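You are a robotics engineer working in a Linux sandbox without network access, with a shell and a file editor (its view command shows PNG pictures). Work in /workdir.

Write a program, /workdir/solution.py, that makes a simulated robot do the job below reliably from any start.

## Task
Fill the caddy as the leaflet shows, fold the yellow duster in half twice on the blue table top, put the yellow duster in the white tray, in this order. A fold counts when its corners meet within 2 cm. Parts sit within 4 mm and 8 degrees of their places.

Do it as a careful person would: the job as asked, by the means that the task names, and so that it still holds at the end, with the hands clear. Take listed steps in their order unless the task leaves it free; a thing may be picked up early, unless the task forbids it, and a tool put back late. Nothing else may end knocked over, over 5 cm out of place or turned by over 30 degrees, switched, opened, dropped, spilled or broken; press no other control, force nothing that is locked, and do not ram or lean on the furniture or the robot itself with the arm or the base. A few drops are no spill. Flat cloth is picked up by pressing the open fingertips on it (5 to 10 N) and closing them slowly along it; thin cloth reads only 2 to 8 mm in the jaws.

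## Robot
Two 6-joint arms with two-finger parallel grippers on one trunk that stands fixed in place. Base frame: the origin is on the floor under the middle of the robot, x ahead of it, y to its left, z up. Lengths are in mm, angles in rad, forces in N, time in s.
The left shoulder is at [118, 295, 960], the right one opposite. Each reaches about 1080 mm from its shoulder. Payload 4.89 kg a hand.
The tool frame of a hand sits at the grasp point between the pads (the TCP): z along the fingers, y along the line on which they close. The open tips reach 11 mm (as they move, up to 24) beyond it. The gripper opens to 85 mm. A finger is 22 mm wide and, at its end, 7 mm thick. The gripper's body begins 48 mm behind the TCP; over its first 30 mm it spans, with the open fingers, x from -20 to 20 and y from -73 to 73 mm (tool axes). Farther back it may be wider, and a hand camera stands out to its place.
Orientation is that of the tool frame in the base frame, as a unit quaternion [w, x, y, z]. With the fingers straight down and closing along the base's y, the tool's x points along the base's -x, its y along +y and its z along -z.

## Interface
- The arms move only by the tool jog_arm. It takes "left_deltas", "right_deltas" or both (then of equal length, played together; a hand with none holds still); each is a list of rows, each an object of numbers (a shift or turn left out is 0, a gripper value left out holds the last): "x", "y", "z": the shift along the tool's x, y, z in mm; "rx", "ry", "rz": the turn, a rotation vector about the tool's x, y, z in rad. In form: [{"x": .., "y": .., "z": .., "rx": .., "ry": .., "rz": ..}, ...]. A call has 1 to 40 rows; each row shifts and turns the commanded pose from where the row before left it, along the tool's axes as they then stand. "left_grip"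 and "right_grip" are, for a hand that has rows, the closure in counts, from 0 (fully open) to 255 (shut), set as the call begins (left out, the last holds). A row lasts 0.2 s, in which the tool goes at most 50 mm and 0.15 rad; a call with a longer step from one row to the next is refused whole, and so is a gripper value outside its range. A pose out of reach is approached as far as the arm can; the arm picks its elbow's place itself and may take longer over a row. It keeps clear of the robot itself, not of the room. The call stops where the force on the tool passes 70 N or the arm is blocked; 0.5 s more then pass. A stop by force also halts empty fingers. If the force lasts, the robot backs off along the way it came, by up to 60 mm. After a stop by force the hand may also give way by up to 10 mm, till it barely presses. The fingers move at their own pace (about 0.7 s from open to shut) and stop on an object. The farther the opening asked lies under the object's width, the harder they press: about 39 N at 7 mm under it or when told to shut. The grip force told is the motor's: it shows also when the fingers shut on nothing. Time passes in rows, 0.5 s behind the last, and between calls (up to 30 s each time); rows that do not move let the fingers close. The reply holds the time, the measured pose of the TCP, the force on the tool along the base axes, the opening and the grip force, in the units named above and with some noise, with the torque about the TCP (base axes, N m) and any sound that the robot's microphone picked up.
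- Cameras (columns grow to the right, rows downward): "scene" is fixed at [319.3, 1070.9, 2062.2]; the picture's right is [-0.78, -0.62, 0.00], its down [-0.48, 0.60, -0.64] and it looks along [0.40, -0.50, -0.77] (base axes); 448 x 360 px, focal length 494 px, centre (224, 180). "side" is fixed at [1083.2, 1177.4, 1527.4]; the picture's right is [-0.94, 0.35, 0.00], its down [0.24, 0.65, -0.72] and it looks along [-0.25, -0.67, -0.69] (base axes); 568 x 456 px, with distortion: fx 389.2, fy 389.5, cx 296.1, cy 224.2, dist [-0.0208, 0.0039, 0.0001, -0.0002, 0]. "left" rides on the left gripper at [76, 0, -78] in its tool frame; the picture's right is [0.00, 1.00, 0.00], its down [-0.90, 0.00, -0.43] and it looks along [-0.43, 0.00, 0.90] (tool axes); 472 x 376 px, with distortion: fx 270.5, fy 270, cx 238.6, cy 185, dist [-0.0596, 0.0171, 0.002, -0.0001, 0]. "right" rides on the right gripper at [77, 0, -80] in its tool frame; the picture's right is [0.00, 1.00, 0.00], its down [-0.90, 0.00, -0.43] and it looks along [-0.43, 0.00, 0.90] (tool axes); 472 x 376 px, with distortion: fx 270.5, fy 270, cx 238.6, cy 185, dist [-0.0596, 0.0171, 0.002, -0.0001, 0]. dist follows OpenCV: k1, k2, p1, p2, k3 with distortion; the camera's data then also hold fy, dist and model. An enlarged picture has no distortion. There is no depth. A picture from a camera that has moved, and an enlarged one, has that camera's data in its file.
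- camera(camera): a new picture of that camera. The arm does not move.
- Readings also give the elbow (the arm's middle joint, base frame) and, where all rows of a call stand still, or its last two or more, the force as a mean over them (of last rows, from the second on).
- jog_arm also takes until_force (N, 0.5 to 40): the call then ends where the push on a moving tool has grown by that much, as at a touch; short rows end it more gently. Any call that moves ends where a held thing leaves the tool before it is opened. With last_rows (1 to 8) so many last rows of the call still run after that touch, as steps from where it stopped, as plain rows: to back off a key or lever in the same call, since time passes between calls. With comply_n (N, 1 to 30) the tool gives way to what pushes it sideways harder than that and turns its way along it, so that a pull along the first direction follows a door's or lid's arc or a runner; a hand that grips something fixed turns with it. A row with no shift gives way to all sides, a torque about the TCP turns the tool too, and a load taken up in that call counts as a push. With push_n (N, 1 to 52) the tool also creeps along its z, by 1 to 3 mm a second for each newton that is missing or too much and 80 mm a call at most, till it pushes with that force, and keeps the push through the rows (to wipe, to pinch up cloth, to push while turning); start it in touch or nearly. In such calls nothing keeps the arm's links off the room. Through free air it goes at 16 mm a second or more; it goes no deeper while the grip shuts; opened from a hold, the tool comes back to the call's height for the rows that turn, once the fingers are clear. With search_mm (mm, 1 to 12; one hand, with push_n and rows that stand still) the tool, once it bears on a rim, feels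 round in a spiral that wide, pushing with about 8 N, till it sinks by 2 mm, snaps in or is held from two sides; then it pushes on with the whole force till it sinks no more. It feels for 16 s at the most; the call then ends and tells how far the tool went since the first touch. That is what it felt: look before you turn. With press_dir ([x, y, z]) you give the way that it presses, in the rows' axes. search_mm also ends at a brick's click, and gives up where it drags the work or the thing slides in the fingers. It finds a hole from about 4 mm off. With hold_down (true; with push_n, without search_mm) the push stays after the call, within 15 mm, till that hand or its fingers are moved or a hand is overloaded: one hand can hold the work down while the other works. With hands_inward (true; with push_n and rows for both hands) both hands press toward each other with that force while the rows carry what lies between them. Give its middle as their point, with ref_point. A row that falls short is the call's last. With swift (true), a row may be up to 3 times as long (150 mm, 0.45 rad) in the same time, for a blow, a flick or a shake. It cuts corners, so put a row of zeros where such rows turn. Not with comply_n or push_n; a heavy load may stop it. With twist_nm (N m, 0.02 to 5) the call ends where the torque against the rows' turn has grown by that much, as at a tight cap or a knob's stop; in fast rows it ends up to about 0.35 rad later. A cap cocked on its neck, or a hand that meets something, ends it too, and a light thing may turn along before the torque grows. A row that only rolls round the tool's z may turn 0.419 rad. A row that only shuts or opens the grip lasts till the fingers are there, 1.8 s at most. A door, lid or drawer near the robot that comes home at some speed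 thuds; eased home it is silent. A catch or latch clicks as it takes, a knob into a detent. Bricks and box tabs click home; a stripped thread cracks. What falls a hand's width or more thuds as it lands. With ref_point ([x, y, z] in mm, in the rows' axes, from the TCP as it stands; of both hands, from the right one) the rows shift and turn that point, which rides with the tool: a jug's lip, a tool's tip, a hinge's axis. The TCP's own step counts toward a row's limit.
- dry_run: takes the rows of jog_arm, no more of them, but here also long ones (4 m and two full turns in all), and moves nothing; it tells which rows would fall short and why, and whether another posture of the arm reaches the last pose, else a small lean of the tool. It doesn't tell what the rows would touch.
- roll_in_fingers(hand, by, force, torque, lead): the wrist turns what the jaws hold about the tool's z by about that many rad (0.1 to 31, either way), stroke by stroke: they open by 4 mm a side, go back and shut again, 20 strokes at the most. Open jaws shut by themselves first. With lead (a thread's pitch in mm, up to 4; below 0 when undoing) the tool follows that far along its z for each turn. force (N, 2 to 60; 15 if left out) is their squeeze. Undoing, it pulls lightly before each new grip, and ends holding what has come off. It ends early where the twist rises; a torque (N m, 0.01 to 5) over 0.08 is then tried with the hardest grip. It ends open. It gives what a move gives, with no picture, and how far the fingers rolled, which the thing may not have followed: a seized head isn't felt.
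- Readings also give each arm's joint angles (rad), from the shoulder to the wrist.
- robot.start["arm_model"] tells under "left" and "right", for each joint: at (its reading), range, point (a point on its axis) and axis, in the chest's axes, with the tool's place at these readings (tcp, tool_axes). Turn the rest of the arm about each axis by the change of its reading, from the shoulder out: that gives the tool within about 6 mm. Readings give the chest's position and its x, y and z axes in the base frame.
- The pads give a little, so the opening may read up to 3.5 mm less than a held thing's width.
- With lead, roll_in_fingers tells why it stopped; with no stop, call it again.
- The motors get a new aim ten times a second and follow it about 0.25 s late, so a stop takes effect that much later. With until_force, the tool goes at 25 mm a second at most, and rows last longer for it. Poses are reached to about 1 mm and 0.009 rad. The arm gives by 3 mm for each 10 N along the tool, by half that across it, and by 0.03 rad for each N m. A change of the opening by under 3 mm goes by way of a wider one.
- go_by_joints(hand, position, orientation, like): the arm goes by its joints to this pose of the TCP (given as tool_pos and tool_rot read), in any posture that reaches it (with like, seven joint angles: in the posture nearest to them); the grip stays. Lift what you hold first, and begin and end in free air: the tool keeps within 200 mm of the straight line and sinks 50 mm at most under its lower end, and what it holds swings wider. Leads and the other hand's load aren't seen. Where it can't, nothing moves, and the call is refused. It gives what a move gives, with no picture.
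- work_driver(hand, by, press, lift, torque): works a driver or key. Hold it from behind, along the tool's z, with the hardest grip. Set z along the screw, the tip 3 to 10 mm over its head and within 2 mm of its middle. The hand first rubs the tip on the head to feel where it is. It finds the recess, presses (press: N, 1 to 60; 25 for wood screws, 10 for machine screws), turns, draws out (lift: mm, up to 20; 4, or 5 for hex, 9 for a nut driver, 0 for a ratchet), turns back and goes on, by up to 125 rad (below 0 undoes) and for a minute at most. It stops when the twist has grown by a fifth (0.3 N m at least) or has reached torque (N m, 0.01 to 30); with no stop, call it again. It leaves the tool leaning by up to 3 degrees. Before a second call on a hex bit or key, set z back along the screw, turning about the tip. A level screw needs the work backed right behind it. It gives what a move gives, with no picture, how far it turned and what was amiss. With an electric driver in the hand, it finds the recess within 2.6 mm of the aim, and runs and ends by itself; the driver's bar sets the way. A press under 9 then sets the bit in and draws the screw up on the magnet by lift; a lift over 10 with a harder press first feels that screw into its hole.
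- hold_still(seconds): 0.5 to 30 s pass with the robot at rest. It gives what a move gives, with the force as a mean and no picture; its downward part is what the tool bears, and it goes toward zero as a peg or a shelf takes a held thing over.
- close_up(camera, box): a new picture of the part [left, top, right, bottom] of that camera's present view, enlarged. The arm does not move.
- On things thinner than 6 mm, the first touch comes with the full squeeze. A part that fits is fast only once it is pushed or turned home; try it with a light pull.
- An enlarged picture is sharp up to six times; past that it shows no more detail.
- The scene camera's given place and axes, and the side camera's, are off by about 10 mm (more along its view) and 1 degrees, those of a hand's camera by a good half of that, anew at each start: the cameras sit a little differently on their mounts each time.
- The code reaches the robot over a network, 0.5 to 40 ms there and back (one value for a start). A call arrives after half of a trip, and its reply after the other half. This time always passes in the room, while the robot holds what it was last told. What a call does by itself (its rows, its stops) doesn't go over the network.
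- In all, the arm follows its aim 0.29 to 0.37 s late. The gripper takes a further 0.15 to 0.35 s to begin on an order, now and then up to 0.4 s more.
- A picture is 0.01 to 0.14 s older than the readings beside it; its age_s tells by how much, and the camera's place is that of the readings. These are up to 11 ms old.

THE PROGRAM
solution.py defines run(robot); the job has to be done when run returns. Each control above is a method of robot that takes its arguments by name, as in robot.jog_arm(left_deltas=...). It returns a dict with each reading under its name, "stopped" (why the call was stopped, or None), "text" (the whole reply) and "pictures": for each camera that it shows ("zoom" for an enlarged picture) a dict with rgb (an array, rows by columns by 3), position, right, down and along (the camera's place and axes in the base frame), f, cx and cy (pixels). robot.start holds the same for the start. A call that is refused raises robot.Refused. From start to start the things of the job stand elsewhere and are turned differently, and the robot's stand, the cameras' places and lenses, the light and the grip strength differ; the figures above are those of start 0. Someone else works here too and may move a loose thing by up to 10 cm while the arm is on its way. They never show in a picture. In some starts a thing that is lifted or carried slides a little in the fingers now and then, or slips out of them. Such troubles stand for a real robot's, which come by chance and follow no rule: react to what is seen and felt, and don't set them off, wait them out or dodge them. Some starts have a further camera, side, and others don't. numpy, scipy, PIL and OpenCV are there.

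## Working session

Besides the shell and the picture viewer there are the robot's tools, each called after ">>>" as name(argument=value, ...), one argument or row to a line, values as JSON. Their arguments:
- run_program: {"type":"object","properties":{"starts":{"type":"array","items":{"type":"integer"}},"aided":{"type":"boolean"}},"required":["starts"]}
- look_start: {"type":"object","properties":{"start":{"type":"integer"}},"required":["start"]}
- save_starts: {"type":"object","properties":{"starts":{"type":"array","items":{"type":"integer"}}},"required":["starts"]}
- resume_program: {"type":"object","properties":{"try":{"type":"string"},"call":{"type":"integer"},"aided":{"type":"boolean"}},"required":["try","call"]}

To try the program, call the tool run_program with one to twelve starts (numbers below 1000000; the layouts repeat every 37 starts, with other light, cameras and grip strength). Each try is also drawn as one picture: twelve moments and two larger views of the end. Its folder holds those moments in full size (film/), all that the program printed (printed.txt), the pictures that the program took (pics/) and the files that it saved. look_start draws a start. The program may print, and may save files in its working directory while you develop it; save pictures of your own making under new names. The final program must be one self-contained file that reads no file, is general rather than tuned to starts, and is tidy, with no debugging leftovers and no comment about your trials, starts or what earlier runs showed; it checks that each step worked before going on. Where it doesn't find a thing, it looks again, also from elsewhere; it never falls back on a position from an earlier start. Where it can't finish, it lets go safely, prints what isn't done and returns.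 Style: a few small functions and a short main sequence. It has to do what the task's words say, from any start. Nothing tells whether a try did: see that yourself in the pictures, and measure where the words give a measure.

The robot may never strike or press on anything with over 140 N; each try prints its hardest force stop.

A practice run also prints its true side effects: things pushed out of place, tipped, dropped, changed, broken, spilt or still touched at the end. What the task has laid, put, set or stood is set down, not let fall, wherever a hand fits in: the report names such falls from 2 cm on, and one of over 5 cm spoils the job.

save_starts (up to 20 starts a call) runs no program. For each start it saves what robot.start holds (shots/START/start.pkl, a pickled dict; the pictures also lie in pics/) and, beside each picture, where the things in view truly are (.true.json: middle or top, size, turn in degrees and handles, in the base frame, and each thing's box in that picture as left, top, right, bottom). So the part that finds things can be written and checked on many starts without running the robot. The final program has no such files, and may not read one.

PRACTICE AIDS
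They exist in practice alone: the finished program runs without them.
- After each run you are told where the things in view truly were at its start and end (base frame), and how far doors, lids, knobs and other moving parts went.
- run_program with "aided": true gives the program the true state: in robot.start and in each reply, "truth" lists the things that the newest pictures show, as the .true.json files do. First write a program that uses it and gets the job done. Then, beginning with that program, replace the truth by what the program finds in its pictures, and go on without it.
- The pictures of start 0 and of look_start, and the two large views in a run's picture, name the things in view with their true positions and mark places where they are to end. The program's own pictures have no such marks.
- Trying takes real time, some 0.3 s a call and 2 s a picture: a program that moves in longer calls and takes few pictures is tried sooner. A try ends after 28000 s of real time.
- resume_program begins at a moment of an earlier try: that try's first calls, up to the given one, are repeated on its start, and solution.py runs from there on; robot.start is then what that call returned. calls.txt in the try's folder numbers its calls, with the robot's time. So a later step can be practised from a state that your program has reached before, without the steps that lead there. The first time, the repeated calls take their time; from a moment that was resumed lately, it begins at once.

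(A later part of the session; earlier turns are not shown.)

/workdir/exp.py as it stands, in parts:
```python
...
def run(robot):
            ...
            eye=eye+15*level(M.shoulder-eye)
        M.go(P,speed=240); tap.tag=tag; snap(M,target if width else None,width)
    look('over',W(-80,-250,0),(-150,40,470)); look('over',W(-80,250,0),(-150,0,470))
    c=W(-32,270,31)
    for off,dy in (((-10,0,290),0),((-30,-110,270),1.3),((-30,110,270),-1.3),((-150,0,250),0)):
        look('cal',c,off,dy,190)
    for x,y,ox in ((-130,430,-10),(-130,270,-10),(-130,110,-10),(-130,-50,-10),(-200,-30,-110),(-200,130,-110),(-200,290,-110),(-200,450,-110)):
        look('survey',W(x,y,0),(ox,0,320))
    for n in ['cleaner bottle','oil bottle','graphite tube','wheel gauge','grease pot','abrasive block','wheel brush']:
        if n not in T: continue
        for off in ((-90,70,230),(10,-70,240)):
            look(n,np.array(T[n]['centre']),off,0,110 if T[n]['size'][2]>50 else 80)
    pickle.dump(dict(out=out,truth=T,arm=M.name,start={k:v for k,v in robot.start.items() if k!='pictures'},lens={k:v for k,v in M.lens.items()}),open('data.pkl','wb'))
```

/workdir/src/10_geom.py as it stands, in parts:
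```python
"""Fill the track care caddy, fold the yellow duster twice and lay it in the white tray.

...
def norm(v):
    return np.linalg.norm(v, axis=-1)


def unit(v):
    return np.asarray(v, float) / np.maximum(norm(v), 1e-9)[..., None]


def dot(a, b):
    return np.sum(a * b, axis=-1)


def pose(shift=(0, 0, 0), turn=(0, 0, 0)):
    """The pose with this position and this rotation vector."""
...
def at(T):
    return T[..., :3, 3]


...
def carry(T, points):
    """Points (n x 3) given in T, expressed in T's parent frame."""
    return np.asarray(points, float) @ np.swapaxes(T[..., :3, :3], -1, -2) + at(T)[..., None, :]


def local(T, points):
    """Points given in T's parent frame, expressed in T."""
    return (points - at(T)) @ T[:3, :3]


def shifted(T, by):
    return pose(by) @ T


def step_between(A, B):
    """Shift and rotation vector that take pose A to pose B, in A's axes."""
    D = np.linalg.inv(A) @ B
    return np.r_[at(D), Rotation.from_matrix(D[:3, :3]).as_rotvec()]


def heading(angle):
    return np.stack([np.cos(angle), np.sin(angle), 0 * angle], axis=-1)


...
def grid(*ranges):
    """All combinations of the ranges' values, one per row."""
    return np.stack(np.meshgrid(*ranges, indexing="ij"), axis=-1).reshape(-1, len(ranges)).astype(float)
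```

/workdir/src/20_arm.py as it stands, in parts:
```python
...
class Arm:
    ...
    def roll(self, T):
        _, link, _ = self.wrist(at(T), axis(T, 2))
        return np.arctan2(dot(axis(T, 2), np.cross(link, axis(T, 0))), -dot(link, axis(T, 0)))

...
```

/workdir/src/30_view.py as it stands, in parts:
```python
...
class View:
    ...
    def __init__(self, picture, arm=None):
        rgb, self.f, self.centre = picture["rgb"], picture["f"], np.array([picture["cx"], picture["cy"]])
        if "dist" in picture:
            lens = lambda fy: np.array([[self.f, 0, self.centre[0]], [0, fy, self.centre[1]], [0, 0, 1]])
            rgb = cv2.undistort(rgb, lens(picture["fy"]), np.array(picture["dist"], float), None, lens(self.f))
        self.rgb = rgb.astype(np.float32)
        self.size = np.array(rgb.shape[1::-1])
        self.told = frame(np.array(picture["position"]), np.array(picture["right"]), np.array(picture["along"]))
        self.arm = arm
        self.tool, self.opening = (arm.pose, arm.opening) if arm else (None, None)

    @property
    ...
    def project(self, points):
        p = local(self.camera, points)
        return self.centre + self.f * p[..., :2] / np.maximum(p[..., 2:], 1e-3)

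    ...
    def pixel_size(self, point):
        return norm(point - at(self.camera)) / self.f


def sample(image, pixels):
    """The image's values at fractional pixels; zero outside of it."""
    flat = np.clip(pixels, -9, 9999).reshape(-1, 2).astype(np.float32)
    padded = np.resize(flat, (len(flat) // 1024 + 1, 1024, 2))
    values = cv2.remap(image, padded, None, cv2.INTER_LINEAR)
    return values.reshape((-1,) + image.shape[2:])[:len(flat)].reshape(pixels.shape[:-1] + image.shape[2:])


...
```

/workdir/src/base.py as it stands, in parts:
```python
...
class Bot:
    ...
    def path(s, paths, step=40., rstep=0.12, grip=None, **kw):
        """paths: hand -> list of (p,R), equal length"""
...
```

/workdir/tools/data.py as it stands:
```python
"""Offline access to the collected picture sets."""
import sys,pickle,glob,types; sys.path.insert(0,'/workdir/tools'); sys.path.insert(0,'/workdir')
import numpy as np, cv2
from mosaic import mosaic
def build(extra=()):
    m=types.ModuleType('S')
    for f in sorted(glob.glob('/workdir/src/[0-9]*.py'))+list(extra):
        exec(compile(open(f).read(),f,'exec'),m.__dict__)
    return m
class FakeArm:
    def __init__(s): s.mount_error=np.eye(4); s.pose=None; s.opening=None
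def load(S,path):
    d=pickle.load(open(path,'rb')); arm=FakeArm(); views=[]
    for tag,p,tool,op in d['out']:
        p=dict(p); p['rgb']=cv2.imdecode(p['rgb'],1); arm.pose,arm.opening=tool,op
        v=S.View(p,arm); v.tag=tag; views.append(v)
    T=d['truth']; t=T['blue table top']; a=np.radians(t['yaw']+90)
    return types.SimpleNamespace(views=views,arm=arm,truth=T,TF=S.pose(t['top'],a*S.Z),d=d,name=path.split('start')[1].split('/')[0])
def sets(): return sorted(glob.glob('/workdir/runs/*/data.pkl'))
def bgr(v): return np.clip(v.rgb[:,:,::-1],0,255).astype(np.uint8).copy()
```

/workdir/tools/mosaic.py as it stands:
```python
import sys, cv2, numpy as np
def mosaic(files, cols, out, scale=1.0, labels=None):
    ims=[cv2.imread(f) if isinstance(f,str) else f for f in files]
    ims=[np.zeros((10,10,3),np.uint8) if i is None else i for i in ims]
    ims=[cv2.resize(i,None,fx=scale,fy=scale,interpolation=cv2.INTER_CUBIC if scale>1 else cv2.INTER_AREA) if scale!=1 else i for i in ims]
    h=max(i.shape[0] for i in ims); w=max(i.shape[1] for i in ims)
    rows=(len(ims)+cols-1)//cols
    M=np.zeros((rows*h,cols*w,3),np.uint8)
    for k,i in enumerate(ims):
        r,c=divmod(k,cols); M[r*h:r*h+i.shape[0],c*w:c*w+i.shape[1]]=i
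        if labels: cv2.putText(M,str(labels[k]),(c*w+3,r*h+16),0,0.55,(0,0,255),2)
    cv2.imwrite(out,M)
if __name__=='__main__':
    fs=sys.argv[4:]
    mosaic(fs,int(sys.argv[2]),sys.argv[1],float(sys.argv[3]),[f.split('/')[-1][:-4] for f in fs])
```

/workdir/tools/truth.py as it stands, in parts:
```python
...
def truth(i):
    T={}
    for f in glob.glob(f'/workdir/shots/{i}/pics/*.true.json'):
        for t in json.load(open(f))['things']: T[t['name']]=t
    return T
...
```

View /workdir/view/a.png

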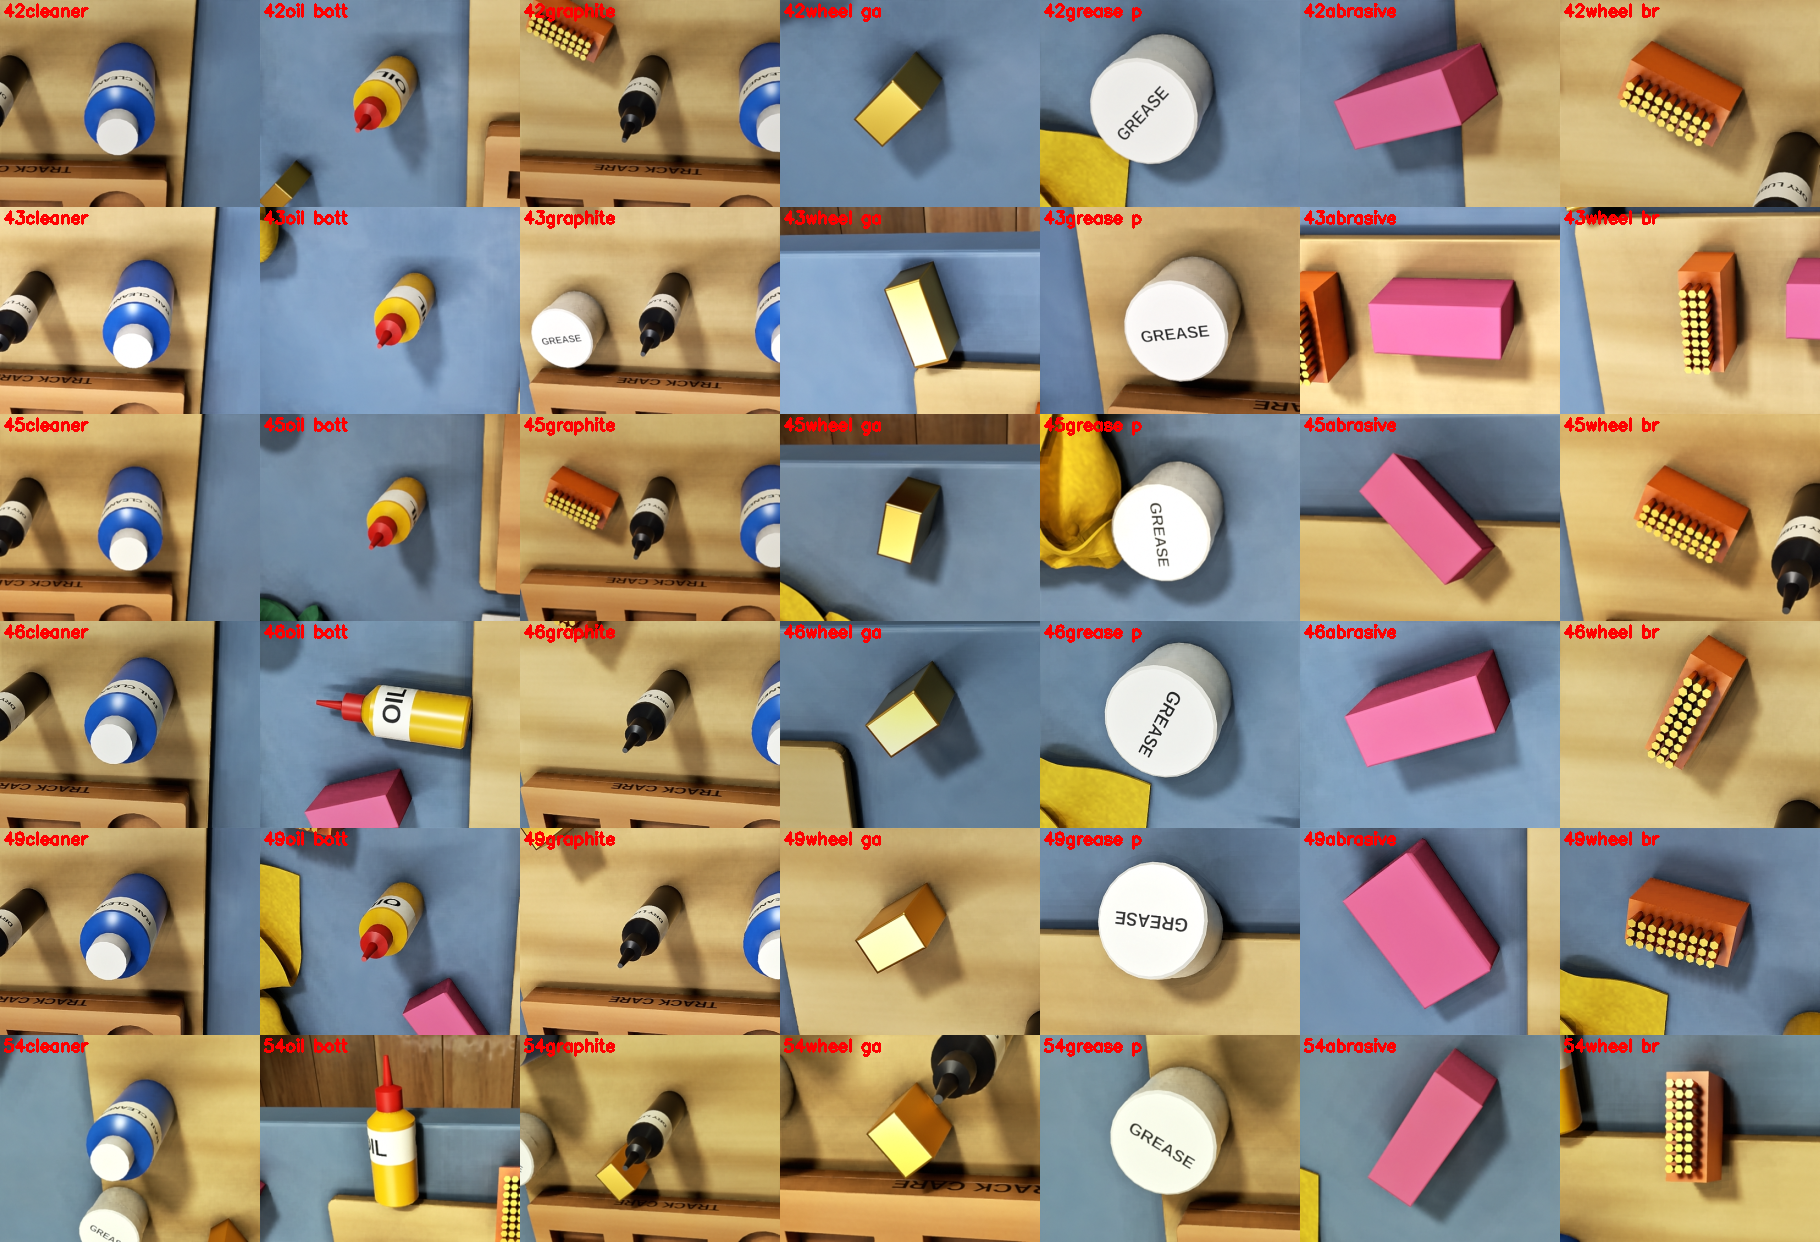

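```bash
cd /workdir
cat > /tmp/cal.py <<'E'
import sys; sys.path.insert(0,'/workdir/tools')
from data import *
S=build(); globals().update({k:v for k,v in S.__dict__.items() if not k.startswith('__')})
# caddy frame: origin top centre, x = table x (v), y = table y (u)
H={'brush':[-27,-64,17.5,42],'abrasive':[-27,4,21.3,51.7],'grease':[-27,66.5,39.5],'gauge':[26,-76.5,23.3,16],'graphite':[26,-34,20.5],'oil':[26,8,26.5],'cleaner':[26,66.5,35.5]}
def rim(h):
    if len(h)==3:
        a=np.linspace(0,2*np.pi,32,endpoint=False); n=heading(a); return np.r_[h[:2],0]+n*h[2]/2,n
    P=[];N=[]
    for k in (0,1):
        for s in (-1,1):
            for t in np.linspace(-.8,.8,8):
                p=np.zeros(3);p[k]=s*h[2+k]/2;p[1-k]=t*h[3-k]/2;n=np.zeros(3);n[k]=s;P.append(p+np.r_[h[:2],0]);N.append(n)
    return np.array(P),np.array(N)
def edge_gaps(view,P,t,reach):
    across=unit(np.cross(P-at(view.camera),t))
    steps=np.linspace(-reach,reach,33)
    px=view.project(P[:,None]+steps[:,None]*across[:,None])
    prof=sample(view.rgb,px)
    w=max(0.7*view.pixel_size(P.mean(0))/(steps[1]-steps[0]),0.8)
    slope=norm(ndimage.gaussian_filter1d(prof,w,axis=1,order=1,mode='nearest'))
    k=np.argmax((slope*np.exp(-.5*(steps/reach)**2))[:,1:-1],axis=1)+1; i=np.arange(len(P))
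    a,b,c=slope[i,k-1],slope[i,k],slope[i,k+1]
    gap=steps[k]+(steps[1]-steps[0])*np.clip(.5*(a-c)/np.minimum(a-2*b+c,-1e-6),-1,1)
    ok=((px>1)&(px<view.size-2)).all((1,2))
    return across,gap,ok*1.
acc={n:[] for n in H}
for it in range(2):
  for p in sets():
    D=load(S,p); T0=pose(np.array(D.truth['track care caddy']['centre'])*[1,1,0]+[0,0,771],np.radians(D.truth['track care caddy']['yaw']+90)*Z); T=T0.copy()
    vs=[v for v in D.views if v.tag=='cal']
    R=[rim(h) for h in H.values()]; P0=np.concatenate([r[0] for r in R]); N0=np.concatenate([r[1] for r in R])
    for reach in (9,9,9,6,6,4,3,2,1.5,1.5):
        J=[];G=[];W=[];NN=[]
        for v in vs:
            P=carry(T,P0); t=np.cross(Z,N0)@T[:3,:3].T
            m,g,w=edge_gaps(v,P,t,reach); C=v.camera
            J.append(np.c_[m,np.cross(P-at(T),m),-m@C[:3,:3],-np.cross(P-at(C),m)@C[:3,:3]]);G.append(g);W.append(w);NN.append(m@T[:3,:3])
        J,G,W=np.concatenate(J),np.concatenate(G),np.concatenate(W)
        x=np.zeros(12); prior=np.diag(1/np.array([30,30,30,.003,.003,.1,6,6,6,.02,.02,.02])**2)
        for _ in range(5):
            w=W/(1+((G-J@x)/(reach/4))**2)**2
            x=np.linalg.solve(J.T@(J*w[:,None])+prior*.3,J.T@(w*G))
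        T=pose(at(T)+x[:3],x[3:6])@pose(-at(T))@T; D.arm.mount_error=D.arm.mount_error@pose(x[6:9],x[9:])
    r=G-J@x
    print(D.name,np.round(step_between(T0,T)*[1,1,1,57,57,57],2),np.round(step_between(np.eye(4),D.arm.mount_error)*[1,1,1,57,57,57],2),'med',np.round(np.median(abs(r[W>0])),3),(abs(r[W>0])<.6).mean().round(2))
    NN=np.concatenate(NN); idx=np.tile(np.repeat(np.arange(7),32),4); n0=np.tile(N0,(4,1))
    for k,n in enumerate(H):
        s=(idx==k)&(W>0)&(abs(r)<1.2)
        A=np.c_[NN[s,:2],dot(NN[s],n0[s])/2] if len(H[n])==3 else np.c_[NN[s,:2],(NN[s]*n0[s])[:,:2]/2]
        acc[n].append(np.linalg.lstsq(A,r[s],rcond=None)[0])
  for n in H:
    H[n]=list(np.array(H[n])+np.mean(acc[n],0)); print(n,np.round(H[n],2),np.round(np.std(acc[n],0),2)); acc[n]=[]
E
python3 /tmp/cal.py | tail -19
```

```text
37 [-0.32  0.75 -1.19 -0.05 -0.13  1.74] [-2.71  0.57 -4.21  0.38  0.94 -1.67] med 0.106 1.0
42 [-0.03  0.51  0.07  0.15 -0.06 -0.18] [ 3.06  0.82  9.23 -0.17  0.3   0.32] med 0.065 1.0
43 [-0.12 -0.   -0.41 -0.04 -0.08 -0.19] [-4.95 -2.3  -0.24 -0.11 -0.25 -0.19] med 0.055 1.0
45 [-0.15  0.51  0.48  0.83  0.19 -3.37] [  4.41   2.46 -12.04  -0.25  -1.5    2.81] med 0.121 0.97
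46 [-0.11  0.3  -0.06 -0.18 -0.21  0.6 ] [ 0.16  2.02 18.5  -0.14  0.06 -0.89] med 0.091 1.0
49 [ 0.07  0.47  0.63 -0.01 -0.19  0.17] [ 1.93 -1.34 11.82 -0.41 -0.06  0.17] med 0.079 1.0
54 [ 0.04 -0.64 -0.43 -0.12 -0.1   0.34] [-2.63  0.07  4.39 -0.74  0.31  0.02] med 0.071 1.0
58 [ 0.7   0.23 -2.05  0.02 -0.02 -2.04] [ 8.58 -0.3   3.04  0.7  -1.48  2.6 ] med 0.099 0.99
60 [-0.98  0.97  0.32 -0.03  0.03  0.63] [-1.82  1.22 -2.31  0.22  0.67 -0.16] med 0.075 1.0
63 [-0.09 -1.02 -0.19 -0.07 -0.01 -0.06] [-3.24 -1.23 -5.82 -0.13 -0.2  -0.31] med 0.115 1.0
69 [-0.32  0.56 -0.48  0.04 -0.07 -0.14] [ 0.37 -3.29 -1.25 -0.47 -0.09  0.2 ] med 0.092 1.0
70 [ 0.28  0.82 -0.69  0.03 -0.2  -0.42] [-1.14  0.6  -3.15 -0.21 -0.15 -0.22] med 0.13 1.0
brush [-27.14 -64.15  17.48  41.61] [0.04 0.04 0.11 0.1 ]
abrasive [-27.11   4.12  21.48  51.65] [0.03 0.06 0.12 0.11]
grease [-27.07  66.38  39.53] [0.03 0.05 0.12]
gauge [ 26.06 -76.23  23.42  15.98] [0.02 0.03 0.14 0.12]
graphite [ 26.09 -34.05  20.53] [0.03 0.03 0.13]
oil [26.11  8.12 26.53] [0.02 0.04 0.12]
cleaner [26.13 66.35 35.5 ] [0.03 0.05 0.13]
```

```bash
cd /workdir && python3 - <<'E'
s=open('/tmp/cal.py').read()
s=s.replace("H={'brush':[-27,-64,17.5,42],'abrasive':[-27,4,21.3,51.7],'grease':[-27,66.5,39.5],'gauge':[26,-76.5,23.3,16],'graphite':[26,-34,20.5],'oil':[26,8,26.5],'cleaner':[26,66.5,35.5]}","H={'brush':[-27.14,-64.15,17.5,41.6],'abrasive':[-27.11,4.12,21.5,51.6],'grease':[-27.07,66.38,39.5],'gauge':[26.06,-76.23,23.4,16],'graphite':[26.09,-34.05,20.5],'oil':[26.11,8.12,26.5],'cleaner':[26.13,66.35,35.5]}")
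s=s.replace("vs=[v for v in D.views if v.tag=='cal']","vs=[D.views[i] for i in (1,2,3,4,5,7,11,12)]").replace('range(2)','range(1)')
s=s[:s.index("    NN=np.concatenate(NN)")]+'''
    NN=np.concatenate(NN); o=''
    for k,v in enumerate(vs):
        s=(np.repeat(np.arange(len(vs)),224)==k)&(W>0)&(abs(r)<1.5)
        o+=' (%.2f %.2f)'%tuple(np.linalg.lstsq(NN[s,:2],r[s],rcond=None)[0])
    print('    ',o, [round(D.d['out'][i][1].get('age_s',0),2) for i in (2,3,4,5)])
'''
open('/tmp/cal2.py','w').write(s)
E
python3 /tmp/cal2.py
```

```text
37 [-0.29  0.71 -0.78 -0.01  0.19  0.11] [ 0.82  2.4  -4.01  0.7  -0.02 -0.36] med 0.139 1.0
      (-0.12 -0.06) (0.16 -0.26) (-0.08 -0.00) (-0.02 0.11) (0.03 0.30) (-0.07 -0.09) (-0.04 0.16) (0.18 -0.12) [0.04, 0.03, 0.05, 0.05]
42 [-0.01  0.51  0.11 -0.04  0.31  0.11] [ 3.81  1.41  9.57 -0.03  0.23 -0.03] med 0.096 1.0
      (-0.04 -0.02) (-0.02 0.03) (-0.01 0.01) (0.04 0.11) (-0.05 -0.21) (0.00 -0.01) (0.11 0.11) (0.03 -0.02) [0.04, 0.03, 0.04, 0.05]
43 [-0.15 -0.05 -0.1  -0.16  0.24  0.11] [-5.63 -1.35 -0.11  0.05 -0.06 -0.46] med 0.094 0.99
      (-0.13 -0.08) (0.07 0.01) (0.01 -0.00) (0.05 -0.03) (-0.08 0.06) (-0.14 -0.03) (0.06 0.17) (0.18 -0.07) [0.05, 0.03, 0.02, 0.04]
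45 [-0.02  0.54 -0.15 -0.07  0.51  0.1 ] [ -0.05   2.23 -10.97  -0.21   0.11  -0.46] med 0.133 0.93
      (-0.07 -0.06) (-0.02 0.99) (-0.00 -0.03) (0.02 0.05) (-0.02 -0.04) (-0.00 -0.14) (0.03 0.19) (0.07 -0.05) [0.13, 0.12, 0.13, 0.13]
46 [-0.13  0.23 -0.05 -0.02  0.11  0.09] [-0.26  3.25 18.87  0.13  0.02 -0.38] med 0.128 0.99
      (-0.07 -0.08) (0.09 -0.08) (-0.01 -0.03) (-0.09 0.08) (0.08 0.24) (-0.09 -0.19) (-0.04 0.29) (0.13 -0.09) [0.08, 0.08, 0.08, 0.09]
49 [ 0.12  0.48  0.44 -0.1   0.13  0.18] [ 2.19 -0.33 12.53 -0.17 -0.1   0.14] med 0.115 1.0
      (-0.07 -0.07) (-0.01 0.01) (-0.01 -0.02) (-0.08 0.04) (0.07 0.05) (0.09 -0.13) (-0.00 0.19) (0.08 -0.08) [0.03, 0.01, 0.02, 0.01]
54 [ 0.04 -0.65 -0.24 -0.1   0.17  0.14] [-2.33  0.48  4.28 -0.67  0.2   0.2 ] med 0.102 1.0
      (-0.03 0.02) (0.04 -0.15) (-0.01 -0.01) (-0.06 0.08) (0.05 -0.02) (-0.14 0.16) (0.08 -0.11) (0.13 0.00) [0.05, 0.05, 0.04, 0.04]
58 [ 0.79  0.21 -0.83 -0.03  0.36  0.1 ] [ 4.56  0.89  2.72  0.86 -0.27  0.81] med 0.136 0.99
      (-0.10 -0.04) (0.08 0.29) (-0.08 -0.08) (-0.07 0.18) (0.12 -0.30) (0.00 -0.03) (-0.02 0.23) (0.14 -0.15) [0.03, 0.02, 0.03, 0.04]
60 [-0.98  0.98  0.35  0.    0.25  0.16] [-1.28  1.3  -2.13  0.24  0.47  0.27] med 0.102 0.99
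      (-0.06 -0.09) (-0.02 -0.01) (0.10 -0.02) (0.02 -0.15) (-0.08 0.07) (-0.01 0.11) (0.13 0.19) (-0.07 -0.04) [0.1, 0.07, 0.08, 0.08]
63 [-0.07 -0.99 -0.28 -0.1   0.54  0.09] [-4.4  -0.37 -5.27  0.06  0.04 -0.37] med 0.14 1.0
      (-0.06 -0.03) (-0.00 0.19) (0.01 -0.19) (-0.15 -0.06) (0.08 0.01) (0.07 0.06) (0.12 0.05) (0.11 -0.02) [0.03, 0.03, 0.03, 0.01]
69 [-0.29  0.59 -0.45 -0.04  0.3   0.01] [ 0.39 -2.93 -0.76 -0.39 -0.06  0.04] med 0.123 0.99
      (-0.11 0.01) (-0.05 -0.10) (0.02 0.15) (0.10 0.00) (-0.16 -0.14) (0.01 0.22) (0.10 0.07) (0.17 -0.14) [0.04, 0.04, 0.05, 0.04]
70 [ 0.29  0.84 -0.75 -0.15  0.02  0.08] [-1.41  1.4  -2.6  -0.04  0.02 -0.69] med 0.148 0.99
      (-0.05 -0.10) (0.06 0.19) (-0.12 -0.23) (-0.19 0.06) (0.20 0.07) (0.00 -0.29) (-0.01 0.18) (0.04 0.02) [0.05, 0.04, 0.05, 0.03]
```

```bash
cd /workdir && cat > src/40_shapes.py <<'E'
# ---------------------------------------------------------------- shapes and edge fitting

class Shape:
    """A round or square solid given by rings: height, half width along x (and y), colour of the wall above."""

    def __init__(self, *rings):
        self.round = len(rings[0]) == 3
        rings = [(rings[0][0], 0, rings[0][-1]), *rings, (rings[-1][0], 0, None)]
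        self.rings = np.array([(ring[1], ring[-2], ring[0]) for ring in rings], float)
        self.half, self.height = self.rings[1, :2], self.rings[-1, 2]
        around = heading(np.arange(28) * np.pi / 14) if self.round else np.array([X + Y, Y - X, -X - Y, X - Y])
        low = self.rings[:, None] * (around + Z)
        low_next = np.roll(low, -1, axis=1)
        normals = unit(np.cross(low_next[1:] - low[:-1], low[1:] - low_next[:-1]))
        edges, faces = [], []
        for k, j in np.ndindex(normals.shape[:2]):
            a, b, c, d, colour = low[k, j], low_next[k, j], low[k + 1, j], low_next[k + 1, j], rings[k][-1]
            if k > 0 and colour != "bristle":
                edges += [(p, unit(b - a), normals[k, j], -normals[k, j]) for p in spaced(a, b, 3)]
            if a[2] < c[2] and colour != "bristle":
                other = normals[k, j - 1] if self.round else -normals[k, j]
                edges += [(p, unit(c - a), normals[k, j], other) for p in spaced(a, c, 3)]
            for p, q in zip(spaced(a, c, 1.5), spaced(b, d, 1.5, norm(c - a))):
                faces += [(r, normals[k, j], COLOURS.index(colour)) for r in spaced(p, q, 1.5)]
        self.edge_table = [np.array(column) for column in zip(*edges)]
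        self.skin, self.normals, self.colours = (np.array(column) for column in zip(*faces))

    def holds(self, p):
        """Whether the points lie inside."""
        half = [np.interp(p[..., 2], self.rings[:, 2], self.rings[:, k]) for k in (0, 1)]
        if self.round:
            return norm(p[..., :2]) < half[0] - 0.1
        return (np.abs(p[..., 0]) < half[0]) & (np.abs(p[..., 1]) < half[1])

    def edges(self, eye):
        """Points on the edges and outlines that show from eye, and the edges' directions."""
        points, tangents, one, other = self.edge_table
        sight = unit(eye - points)
        hidden = self.holds(points[:, None] + np.arange(1, 40, 2)[:, None] * sight[:, None]).any(axis=1)
        shows = (dot(one, sight) * dot(other, sight) < 0) & ~hidden
        return points[shows], tangents[shows]


def spaced(a, b, spacing, length=None):
    """Evenly spaced points between a and b."""
    count = max(1, round((norm(b - a) if length is None else length) / spacing))
    return a + np.outer((np.arange(count) + 0.5) / count, b - a)


def edge_gaps(view, points, tangents, reach):
    """For points on edges: the direction across the edge, the way to the picture's edge, and its strength."""
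    across = unit(np.cross(points - at(view.camera), tangents))
    steps, spacing = np.linspace(-reach, reach, 33, retstep=True)
    pixels = view.project(points[:, None] + steps[:, None] * across[:, None])
    blur = max(0.7 * view.pixel_size(points.mean(axis=0)) / spacing, 0.8)
    slope = blur * norm(ndimage.gaussian_filter1d(sample(view.rgb, pixels), blur, axis=1, order=1, mode="nearest"))
    peak = np.argmax((slope * np.exp(-0.5 * (steps / reach) ** 2))[:, 1:-1], axis=1) + 1
    a, b, c = (slope[np.arange(len(points)), peak + k] for k in (-1, 0, 1))
    gaps = steps[peak] + spacing * np.clip(0.5 * (a - c) / np.minimum(a - 2 * b + c, -1e-6), -1, 1)
    strength = np.where((b >= a) & (b >= c), b ** 2 / (b ** 2 + 3 ** 2), 0)
    return across, gaps, strength, sample(view.clear, pixels).min(axis=1) > 0.9


def fit_edges(shape, T, views, reaches, freedom, calibrate=False):
    """Move pose T till the shape's edges lie on the pictures' edges; returns it and the share of edges found.

    freedom scales the shifts and turns that T may take. With calibrate, the camera's mount is fitted too.
    """
    scale = np.r_[freedom, calibrate * np.array([8, 8, 8, 0.02, 0.02, 0.02])]
    for reach in reaches:
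        rows = []
        for view in views:
            C = view.camera
            points, tangents = shape.edges(local(T, at(C)))
            points = carry(T, points)
            across, gaps, strength, seen = edge_gaps(view, points, tangents @ T[:3, :3].T, reach)
            rows.append(np.c_[across, np.cross(points - at(T), across), -across @ C[:3, :3],
                              np.cross(across, points - at(C)) @ C[:3, :3], gaps, strength][seen])
        rows = np.concatenate(rows)
        slopes, gaps, strength, step = rows[:, :12] * scale, rows[:, 12], rows[:, 13], np.zeros(12)
        for softness in (0.5, 0.35, 0.25, 0.25):
            weights = strength / (1 + ((gaps - slopes @ step) / (softness * reach)) ** 2) ** 2
            step = np.linalg.solve((slopes.T * weights) @ slopes + np.eye(12), slopes.T @ (weights * gaps))
        found = strength * np.exp(-0.5 * ((gaps - slopes @ step) / 0.5) ** 2)
        step *= scale
        T = pose(at(T) + step[:3], step[3:6]) @ shifted(T, -at(T))
        if calibrate:
            views[0].arm.mount_error = views[0].arm.mount_error @ pose(step[6:9], step[9:])
    return T, found.sum() / max(len(found), 30)


class Caddy:
    """The rims of the caddy's holes, about the middle of its top; x points from its front to its back."""

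    half, height = np.array([56, 98]), 22

    def __init__(self):
        points, outward = [], []
        for part in PARTS:
            half = part.shape.half + PLAY
            if part.shape.round:
                normals = heading(np.arange(32) * np.pi / 16)
                rim = normals * half[0]
            else:
                normals = np.repeat([X, Y, -X, -Y], 8, axis=0)
                rim = (normals + np.tile(np.linspace(-0.8, 0.8, 8), 4)[:, None] * np.cross(Z, normals)) * np.r_[half, 0]
            points.append(rim + np.r_[part.hole, 0])
            outward.append(normals)
        self.points, self.outward = np.concatenate(points), np.concatenate(outward)

    def edges(self, eye):
        return self.points, np.cross(Z, self.outward)


class Part:
    def __init__(self, name, hole, *rings):
        self.name, self.hole, self.shape = name, np.array(hole), Shape(*rings)
        self.pose, self.placed = None, False


COLOURS = ["table", "wood", "yellow", "blue", "red", "black", "white", "pink", "orange", "brass", "bristle"]
PLAY = 0.75
PARTS = [
    Part("oil bottle", (26.1, 8.1), (0, 12.5, "yellow"), (28, 12.5, "white"), (44, 12.5, "yellow"), (46, 12.5, "yellow"),
         (51, 6.2, "red"), (61, 6.2, "red"), (61, 2.6, "red"), (78, 1, "red")),
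    Part("cleaner bottle", (26.1, 66.35), (0, 17, "blue"), (26, 17, "white"), (44, 17, "blue"), (54, 17, "blue"),
         (64, 9.5, "white"), (78, 9.5, "white")),
    Part("wheel gauge", (26.1, -76.25), (0, 11, 7.2, "brass"), (34, 11, 7.2, "brass")),
    Part("graphite tube", (26.1, -34.05), (0, 9.5, "black"), (38, 9.5, "white"), (54, 9.5, "black"), (60, 9.5, "black"),
         (66, 5, "black"), (74, 5, "black"), (74, 2.5, "black"), (90, 1, "black")),
    Part("grease pot", (-27.1, 66.4), (0, 19, "white"), (27, 19, "white"), (27, 19.6, "white"), (34, 19.6, "white")),
    Part("wheel brush", (-27.1, -64.15), (0, 8, 20, "orange"), (26, 8, 20, "orange"), (26, 5.5, 17.5, "bristle"),
         (36, 5.5, 17.5, "bristle")),
    Part("abrasive block", (-27.1, 4.1), (0, 10, 25, "pink"), (32, 10, 25, "pink")),
]
CADDY = Caddy()


E
python3 - <<'E'
s=open('/workdir/src/30_view.py').read()
s=s.replace("""        self.arm = arm
""","""        self.arm = arm
        self.clear = np.ones(rgb.shape[:2], np.float32)
""")
open('/workdir/src/30_view.py','w').write(s)
E
cat >> tools/data.py <<'E'
def calibrate(S,D):
    t=D.truth['track care caddy']; T=S.pose(np.array(t['centre'])*[1,1,0]+[0,0,771],np.radians(t['yaw']+90)*S.Z)
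    vs=[D.views[i] for i in (1,2,3,4,5,7,11,12)]
    D.caddy,q=S.fit_edges(S.CADDY,T,vs,(9,9,9,6,6,4,3,2,1.5,1.5),[30,30,30,0,0,.1],True); return q
def true_pose(S,D,part):
    """upright parts only"""
    t=D.truth[part.name]; return S.pose(np.array(t['centre'])-[0,0,t['size'][2]/2],np.radians(t['yaw']+90)*S.Z)
def draw(S,v,shape,T,im=None,s=1,col=(0,255,0)):
    im=cv2.resize(bgr(v),None,fx=s,fy=s,interpolation=cv2.INTER_CUBIC) if im is None else im
    p,t=shape.edges(S.local(T,S.at(v.camera)))
    for q in (v.project(S.carry(T,p))+.5)*s-.5: cv2.circle(im,tuple(np.round(q*4).astype(int).tolist()),4,col,-1,cv2.LINE_AA,2)
    return im
def use(S,g): g.update({k:v for k,v in S.__dict__.items() if not k.startswith('__')})
E
python3 - <<'E'
import sys,time; sys.path.insert(0,'tools')
from data import *
t=time.time();S=build(); use(S,globals());print(time.time()-t)
D=load(S,sets()[1]); print(calibrate(S,D))
F=[]
for part in PARTS:
    if part.name=='abrasive block': continue
    vs=[v for v in D.views if v.tag==part.name]; T0=true_pose(S,D,part)
    T,q=fit_edges(part.shape,T0,vs,(2,1.5,1),[5,5,0,0,0,.1])
    print(part.name,len(part.shape.skin),np.round(step_between(T0,T),2),q)
    v=D.views[12]
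    F+=[draw(S,v,part.shape,T,s=2)[100:650,200:750] for v in vs[:1]]
mosaic(F,3,'view/a.png',1)
E
```

```text
0.8646414279937744
0.6184573869503441
oil bottle 2800 [0.17 0.11 0.   0.   0.   0.03] 0.49985984039863396
cleaner bottle 4284 [0.36 1.02 0.   0.   0.   0.02] 0.5219778231314797
wheel gauge 1594 [ 0.49 -0.83  0.    0.    0.   -0.01] 0.6020692759700232
graphite tube 1960 [0.11 0.71 0.   0.   0.   0.01] 0.5439342291406569
grease pot 3192 [-0.02 -0.31  0.    0.    0.   -0.02] 0.47740219621091295
wheel brush 2744 [-0.18  0.7   0.    0.    0.   -0.01] 0.7710226037692232
```

View /workdir/view/a.png

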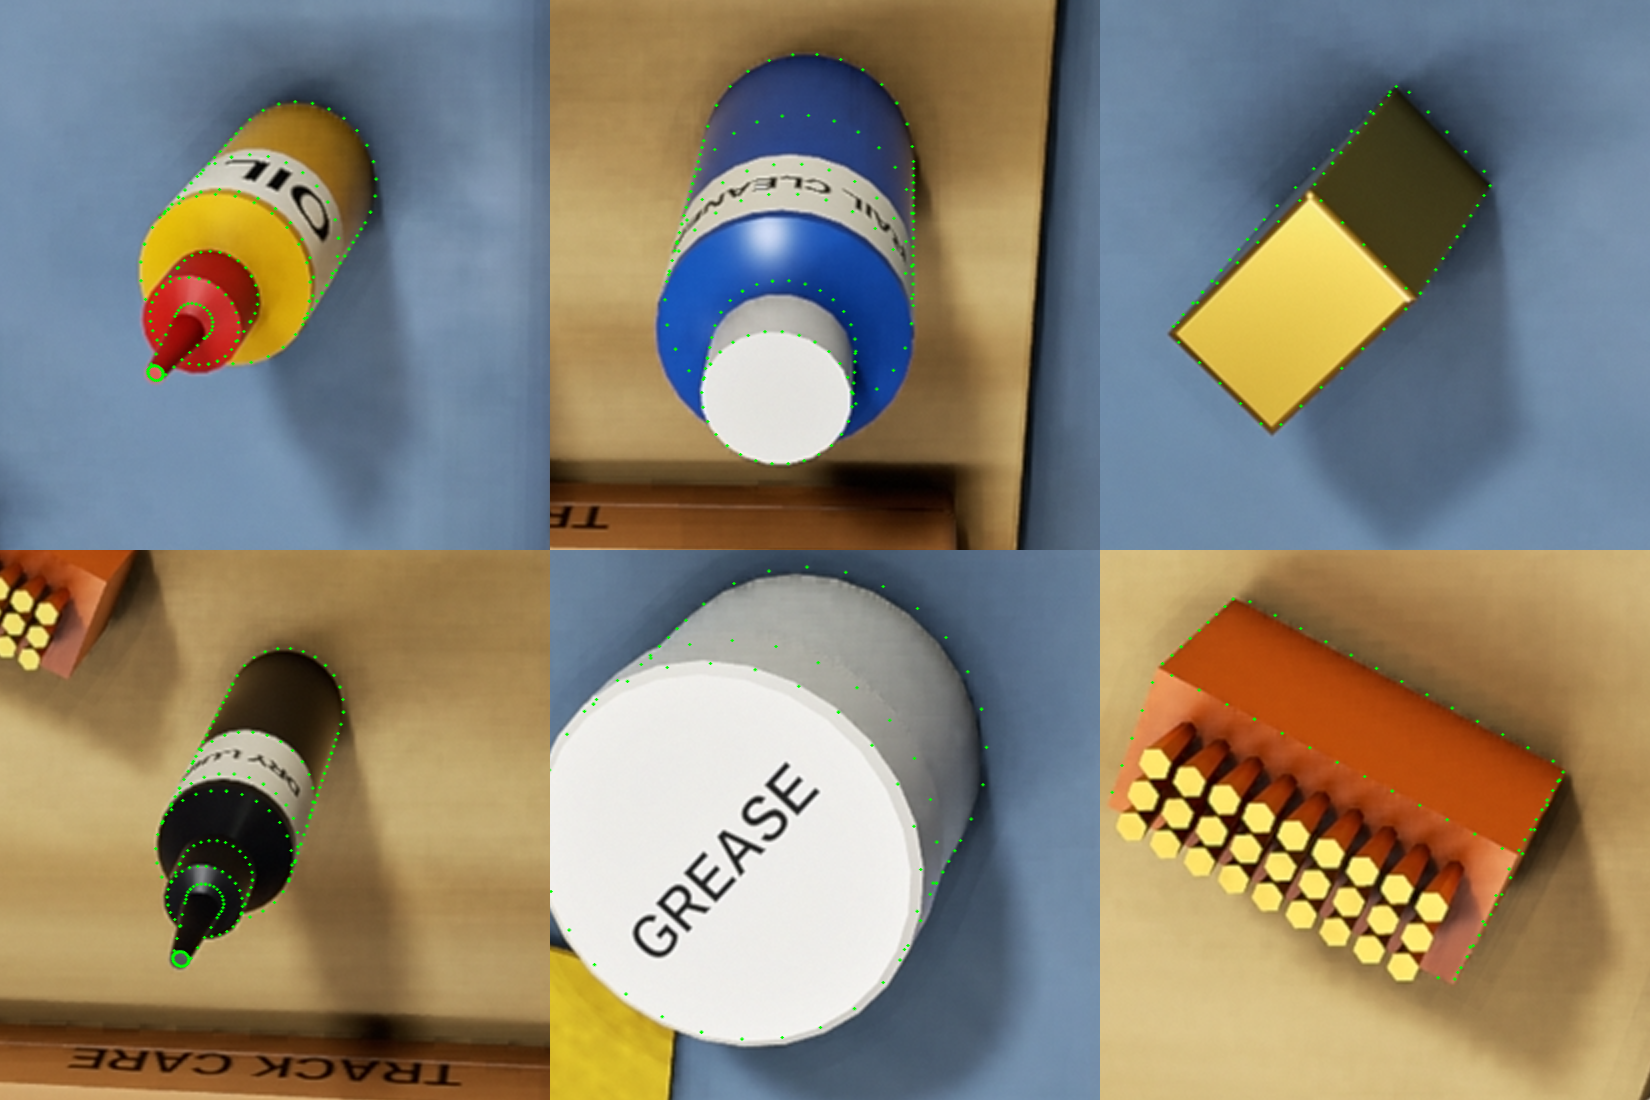

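```bash
cd /workdir && cat > /tmp/dims.py <<'E'
import sys,time; sys.path.insert(0,'tools')
from data import *
S=build(); use(S,globals())
Ds=[load(S,p) for p in sets()]
for D in Ds: calibrate(S,D); D.views=D.views[14:]
R={'oil bottle':[(0,12.5,"yellow"),(26,12.5,"white"),(44.5,12.5,"yellow"),(52,6.2,"red"),(61,6.2,"red"),(63,2.6,"red"),(78,1,"red")],
'cleaner bottle':[(0,16.5,"blue"),(34,16.5,"white"),(52,16.5,"blue"),(67,9.5,"white"),(78,9.5,"white")],
'graphite tube':[(0,9.5,"black"),(39,9.5,"white"),(57,9.5,"black"),(66,5,"black"),(74,5,"black"),(90,1,"black")],
'grease pot':[(0,18.5,"white"),(24,19.5,"white"),(34,19.5,"white")],
'wheel gauge':[(0,11,7,'brass'),(34,11,7,'brass')],'wheel brush':[(0,8,20,'orange'),(26,8,20,'orange')],'abrasive block':[(0,10,25,'pink'),(32,10,25,'pink')]}
for part in PARTS:
    rings=[list(r) for r in R[part.name]]
    for it in range(3):
        sh=Shape(*rings); rows=[];err=[]
        for D in Ds:
            if part.name not in D.truth or D.truth[part.name]['tilt']>1: continue
            vs=[v for v in D.views if v.tag==part.name]; T0=true_pose(S,D,part)
            if part.name=='wheel gauge' and 0: T0=T0@pose((0,0,0),np.pi/2*Z)
            T,q=fit_edges(sh,T0,vs,(2,1.5,1),[5,5,0,0,0,.1]); err.append(np.r_[at(T)-at(T0),q])
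            for v in vs:
                p,t=sh.edges(local(T,at(v.camera))); m,g,s,ok=edge_gaps(v,carry(T,p),t@T[:3,:3].T,2. if it==0 else 1.2)
                rows.append(np.c_[p,t,m@T[:3,:3],g,s][ok])
        A=np.concatenate(rows)
        for r in rings:
            s=(abs(A[:,2]-r[0])<.01)&(abs(A[:,5])<.01); a=A[s]
            if sh.round: J=np.c_[a[:,8],dot(a[:,6:8],unit(a[:,:2]))]
            else: J=np.c_[a[:,8],a[:,6]*np.sign(a[:,0])*(abs(a[:,4])>.9),a[:,7]*np.sign(a[:,1])*(abs(a[:,3])>.9)]
            x=np.zeros(J.shape[1])
            for k in range(8):
                w=a[:,10]/(1+((a[:,9]-J@x)/.4)**2)**2
                x=np.linalg.solve((J.T*w)@J+np.diag([1e6 if r[0]==0 else .3]+[3]*(len(x)-1)),J.T@(w*a[:,9]))
            for k in range(len(x)): r[k]=round(float(r[k]+x[k]),2)
    print(part.name,rings,'err',np.round(np.mean(err,0),2),np.round(np.std(err,0),2))
E
python3 /tmp/dims.py; python3 - <<'E'
import sys; sys.path.insert(0,'/workdir/tools')
from data import *
S=build(); use(S,globals())
D=load(S,sets()[1]); calibrate(S,D); F=[]
for part in [PARTS[i] for i in (0,1,3,4)]:
    T0=true_pose(S,D,part); vs=[v for v in D.views if v.tag==part.name]
    T,q=fit_edges(part.shape,T0,vs,(2,1.5,1),[5,5,0,0,0,.1])
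    v=max([D.views[i] for i in (10,11,12,13)],key=lambda v:norm((at(v.camera)-at(T))[:2])*(((v.project(at(T))>40)&(v.project(at(T))<[430,230])).all()))
    ex=unit(np.cross(at(v.camera)-at(T),Z))
    g=grid(np.arange(100,-10,-.2),np.arange(-30,30,.2)); P=at(T)+g[:,:1]*Z+g[:,1:]*ex
    im=sample(v.rgb,v.project(P)).reshape(550,300,3)[:,:,::-1].astype(np.uint8).copy()
    for z in range(0,100,10): cv2.line(im,(0,(100-z)*5),(40,(100-z)*5),(0,255,0))
    F.append(im)
mosaic(F,4,'/workdir/view/a.png',1)
E
```

```text
oil bottle [[0.0, 12.29, 'yellow'], [26.35, 12.75, 'white'], [45.01, 12.82, 'yellow'], [52.29, 6.85, 'red'], [62.19, 6.87, 'red'], [64.14, 2.41, 'red'], [78.3, 1.23, 'red']] err [-0.03  0.25  0.    0.73] [0.5  0.82 0.   0.09]
cleaner bottle [[0.0, 16.91, 'blue'], [40.35, 16.88, 'white'], [51.29, 16.83, 'blue'], [67.97, 9.38, 'white'], [78.15, 9.45, 'white']] err [0.13 0.14 0.   0.58] [0.55 0.6  0.   0.06]
wheel gauge [[0.0, 10.83, 6.9, 'brass'], [33.98, 10.63, 6.87, 'brass']] err [0.2  0.14 0.   0.57] [0.28 0.42 0.   0.12]
graphite tube [[0.0, 9.32, 'black'], [38.03, 9.71, 'white'], [56.82, 9.73, 'black'], [64.62, 5.38, 'black'], [74.14, 5.2, 'black'], [90.17, 1.21, 'black']] err [0.1  0.26 0.   0.71] [0.47 0.51 0.   0.06]
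grease pot [[0.0, 18.69, 'white'], [24.18, 20.13, 'white'], [33.48, 20.1, 'white']] err [-0.04  0.24  0.    0.79] [0.45 0.5  0.   0.06]
wheel brush [[0.0, 7.72, 19.81, 'orange'], [26.2, 8.04, 20.11, 'orange']] err [0.39 0.35 0.   0.75] [0.22 0.51 0.   0.05]
abrasive block [[0.0, 9.73, 24.72, 'pink'], [32.08, 10.08, 25.11, 'pink']] err [-0.12  0.24  0.    0.79] [0.29 0.54 0.   0.06]
```

```bash
cd /workdir && python3 - <<'E'
s=open('src/40_shapes.py').read()
a=s.index('PARTS = ['); b=s.index('CADDY = Caddy()')
s=s[:a]+'''PARTS = [
    Part("oil bottle", (26.1, 8.1), (0, 12.5, "yellow"), (26.3, 12.7, "white"), (45, 12.7, "yellow"),
         (52.3, 6.8, "red"), (62.2, 6.8, "red"), (64, 2.4, "red"), (78.2, 1.2, "red")),
    Part("cleaner bottle", (26.1, 66.35), (0, 17, "blue"), (34, 17, "white"), (51.3, 17, "blue"), (58, 17, "blue"),
         (68, 9.4, "white"), (78, 9.4, "white")),
    Part("wheel gauge", (26.1, -76.25), (0, 10.9, 7.1, "brass"), (34, 10.9, 7.1, "brass")),
    Part("graphite tube", (26.1, -34.05), (0, 9.5, "black"), (38, 9.7, "white"), (56.8, 9.7, "black"),
         (64.6, 5.3, "black"), (74, 5.3, "black"), (76, 2.4, "black"), (90, 1.2, "black")),
    Part("grease pot", (-27.1, 66.4), (0, 19, "white"), (24, 19, "white"), (24.1, 20, "white"), (33.7, 20, "white")),
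    Part("wheel brush", (-27.1, -64.15), (0, 8, 20, "orange"), (26.1, 8, 20, "orange"), (26.1, 5.5, 17.5, "bristle"),
         (36, 5.5, 17.5, "bristle")),
    Part("abrasive block", (-27.1, 4.1), (0, 10, 25, "pink"), (32, 10, 25, "pink")),
]
'''+s[b:]
open('src/40_shapes.py','w').write(s)
E
python3 - <<'E'
import sys; sys.path.insert(0,'/workdir/tools')
from data import *
S=build(); use(S,globals())
F=[]
for di in (1,5):
  D=load(S,sets()[di]); calibrate(S,D)
  for part in [PARTS[i] for i in (1,3)]:
    T0=true_pose(S,D,part); vs=[v for v in D.views if v.tag==part.name]
    T,q=fit_edges(part.shape,T0,vs,(2,1.5,1),[5,5,0,0,0,.1]); print(q)
    F+=[draw(S,v,part.shape,T,s=2)[130:630,280:680] for v in vs]
mosaic(F,4,'/workdir/view/a.png',1)
E
```

```text
0.5950511581323479
0.7260999527949926
0.6524593082661192
0.7559453052452155
```

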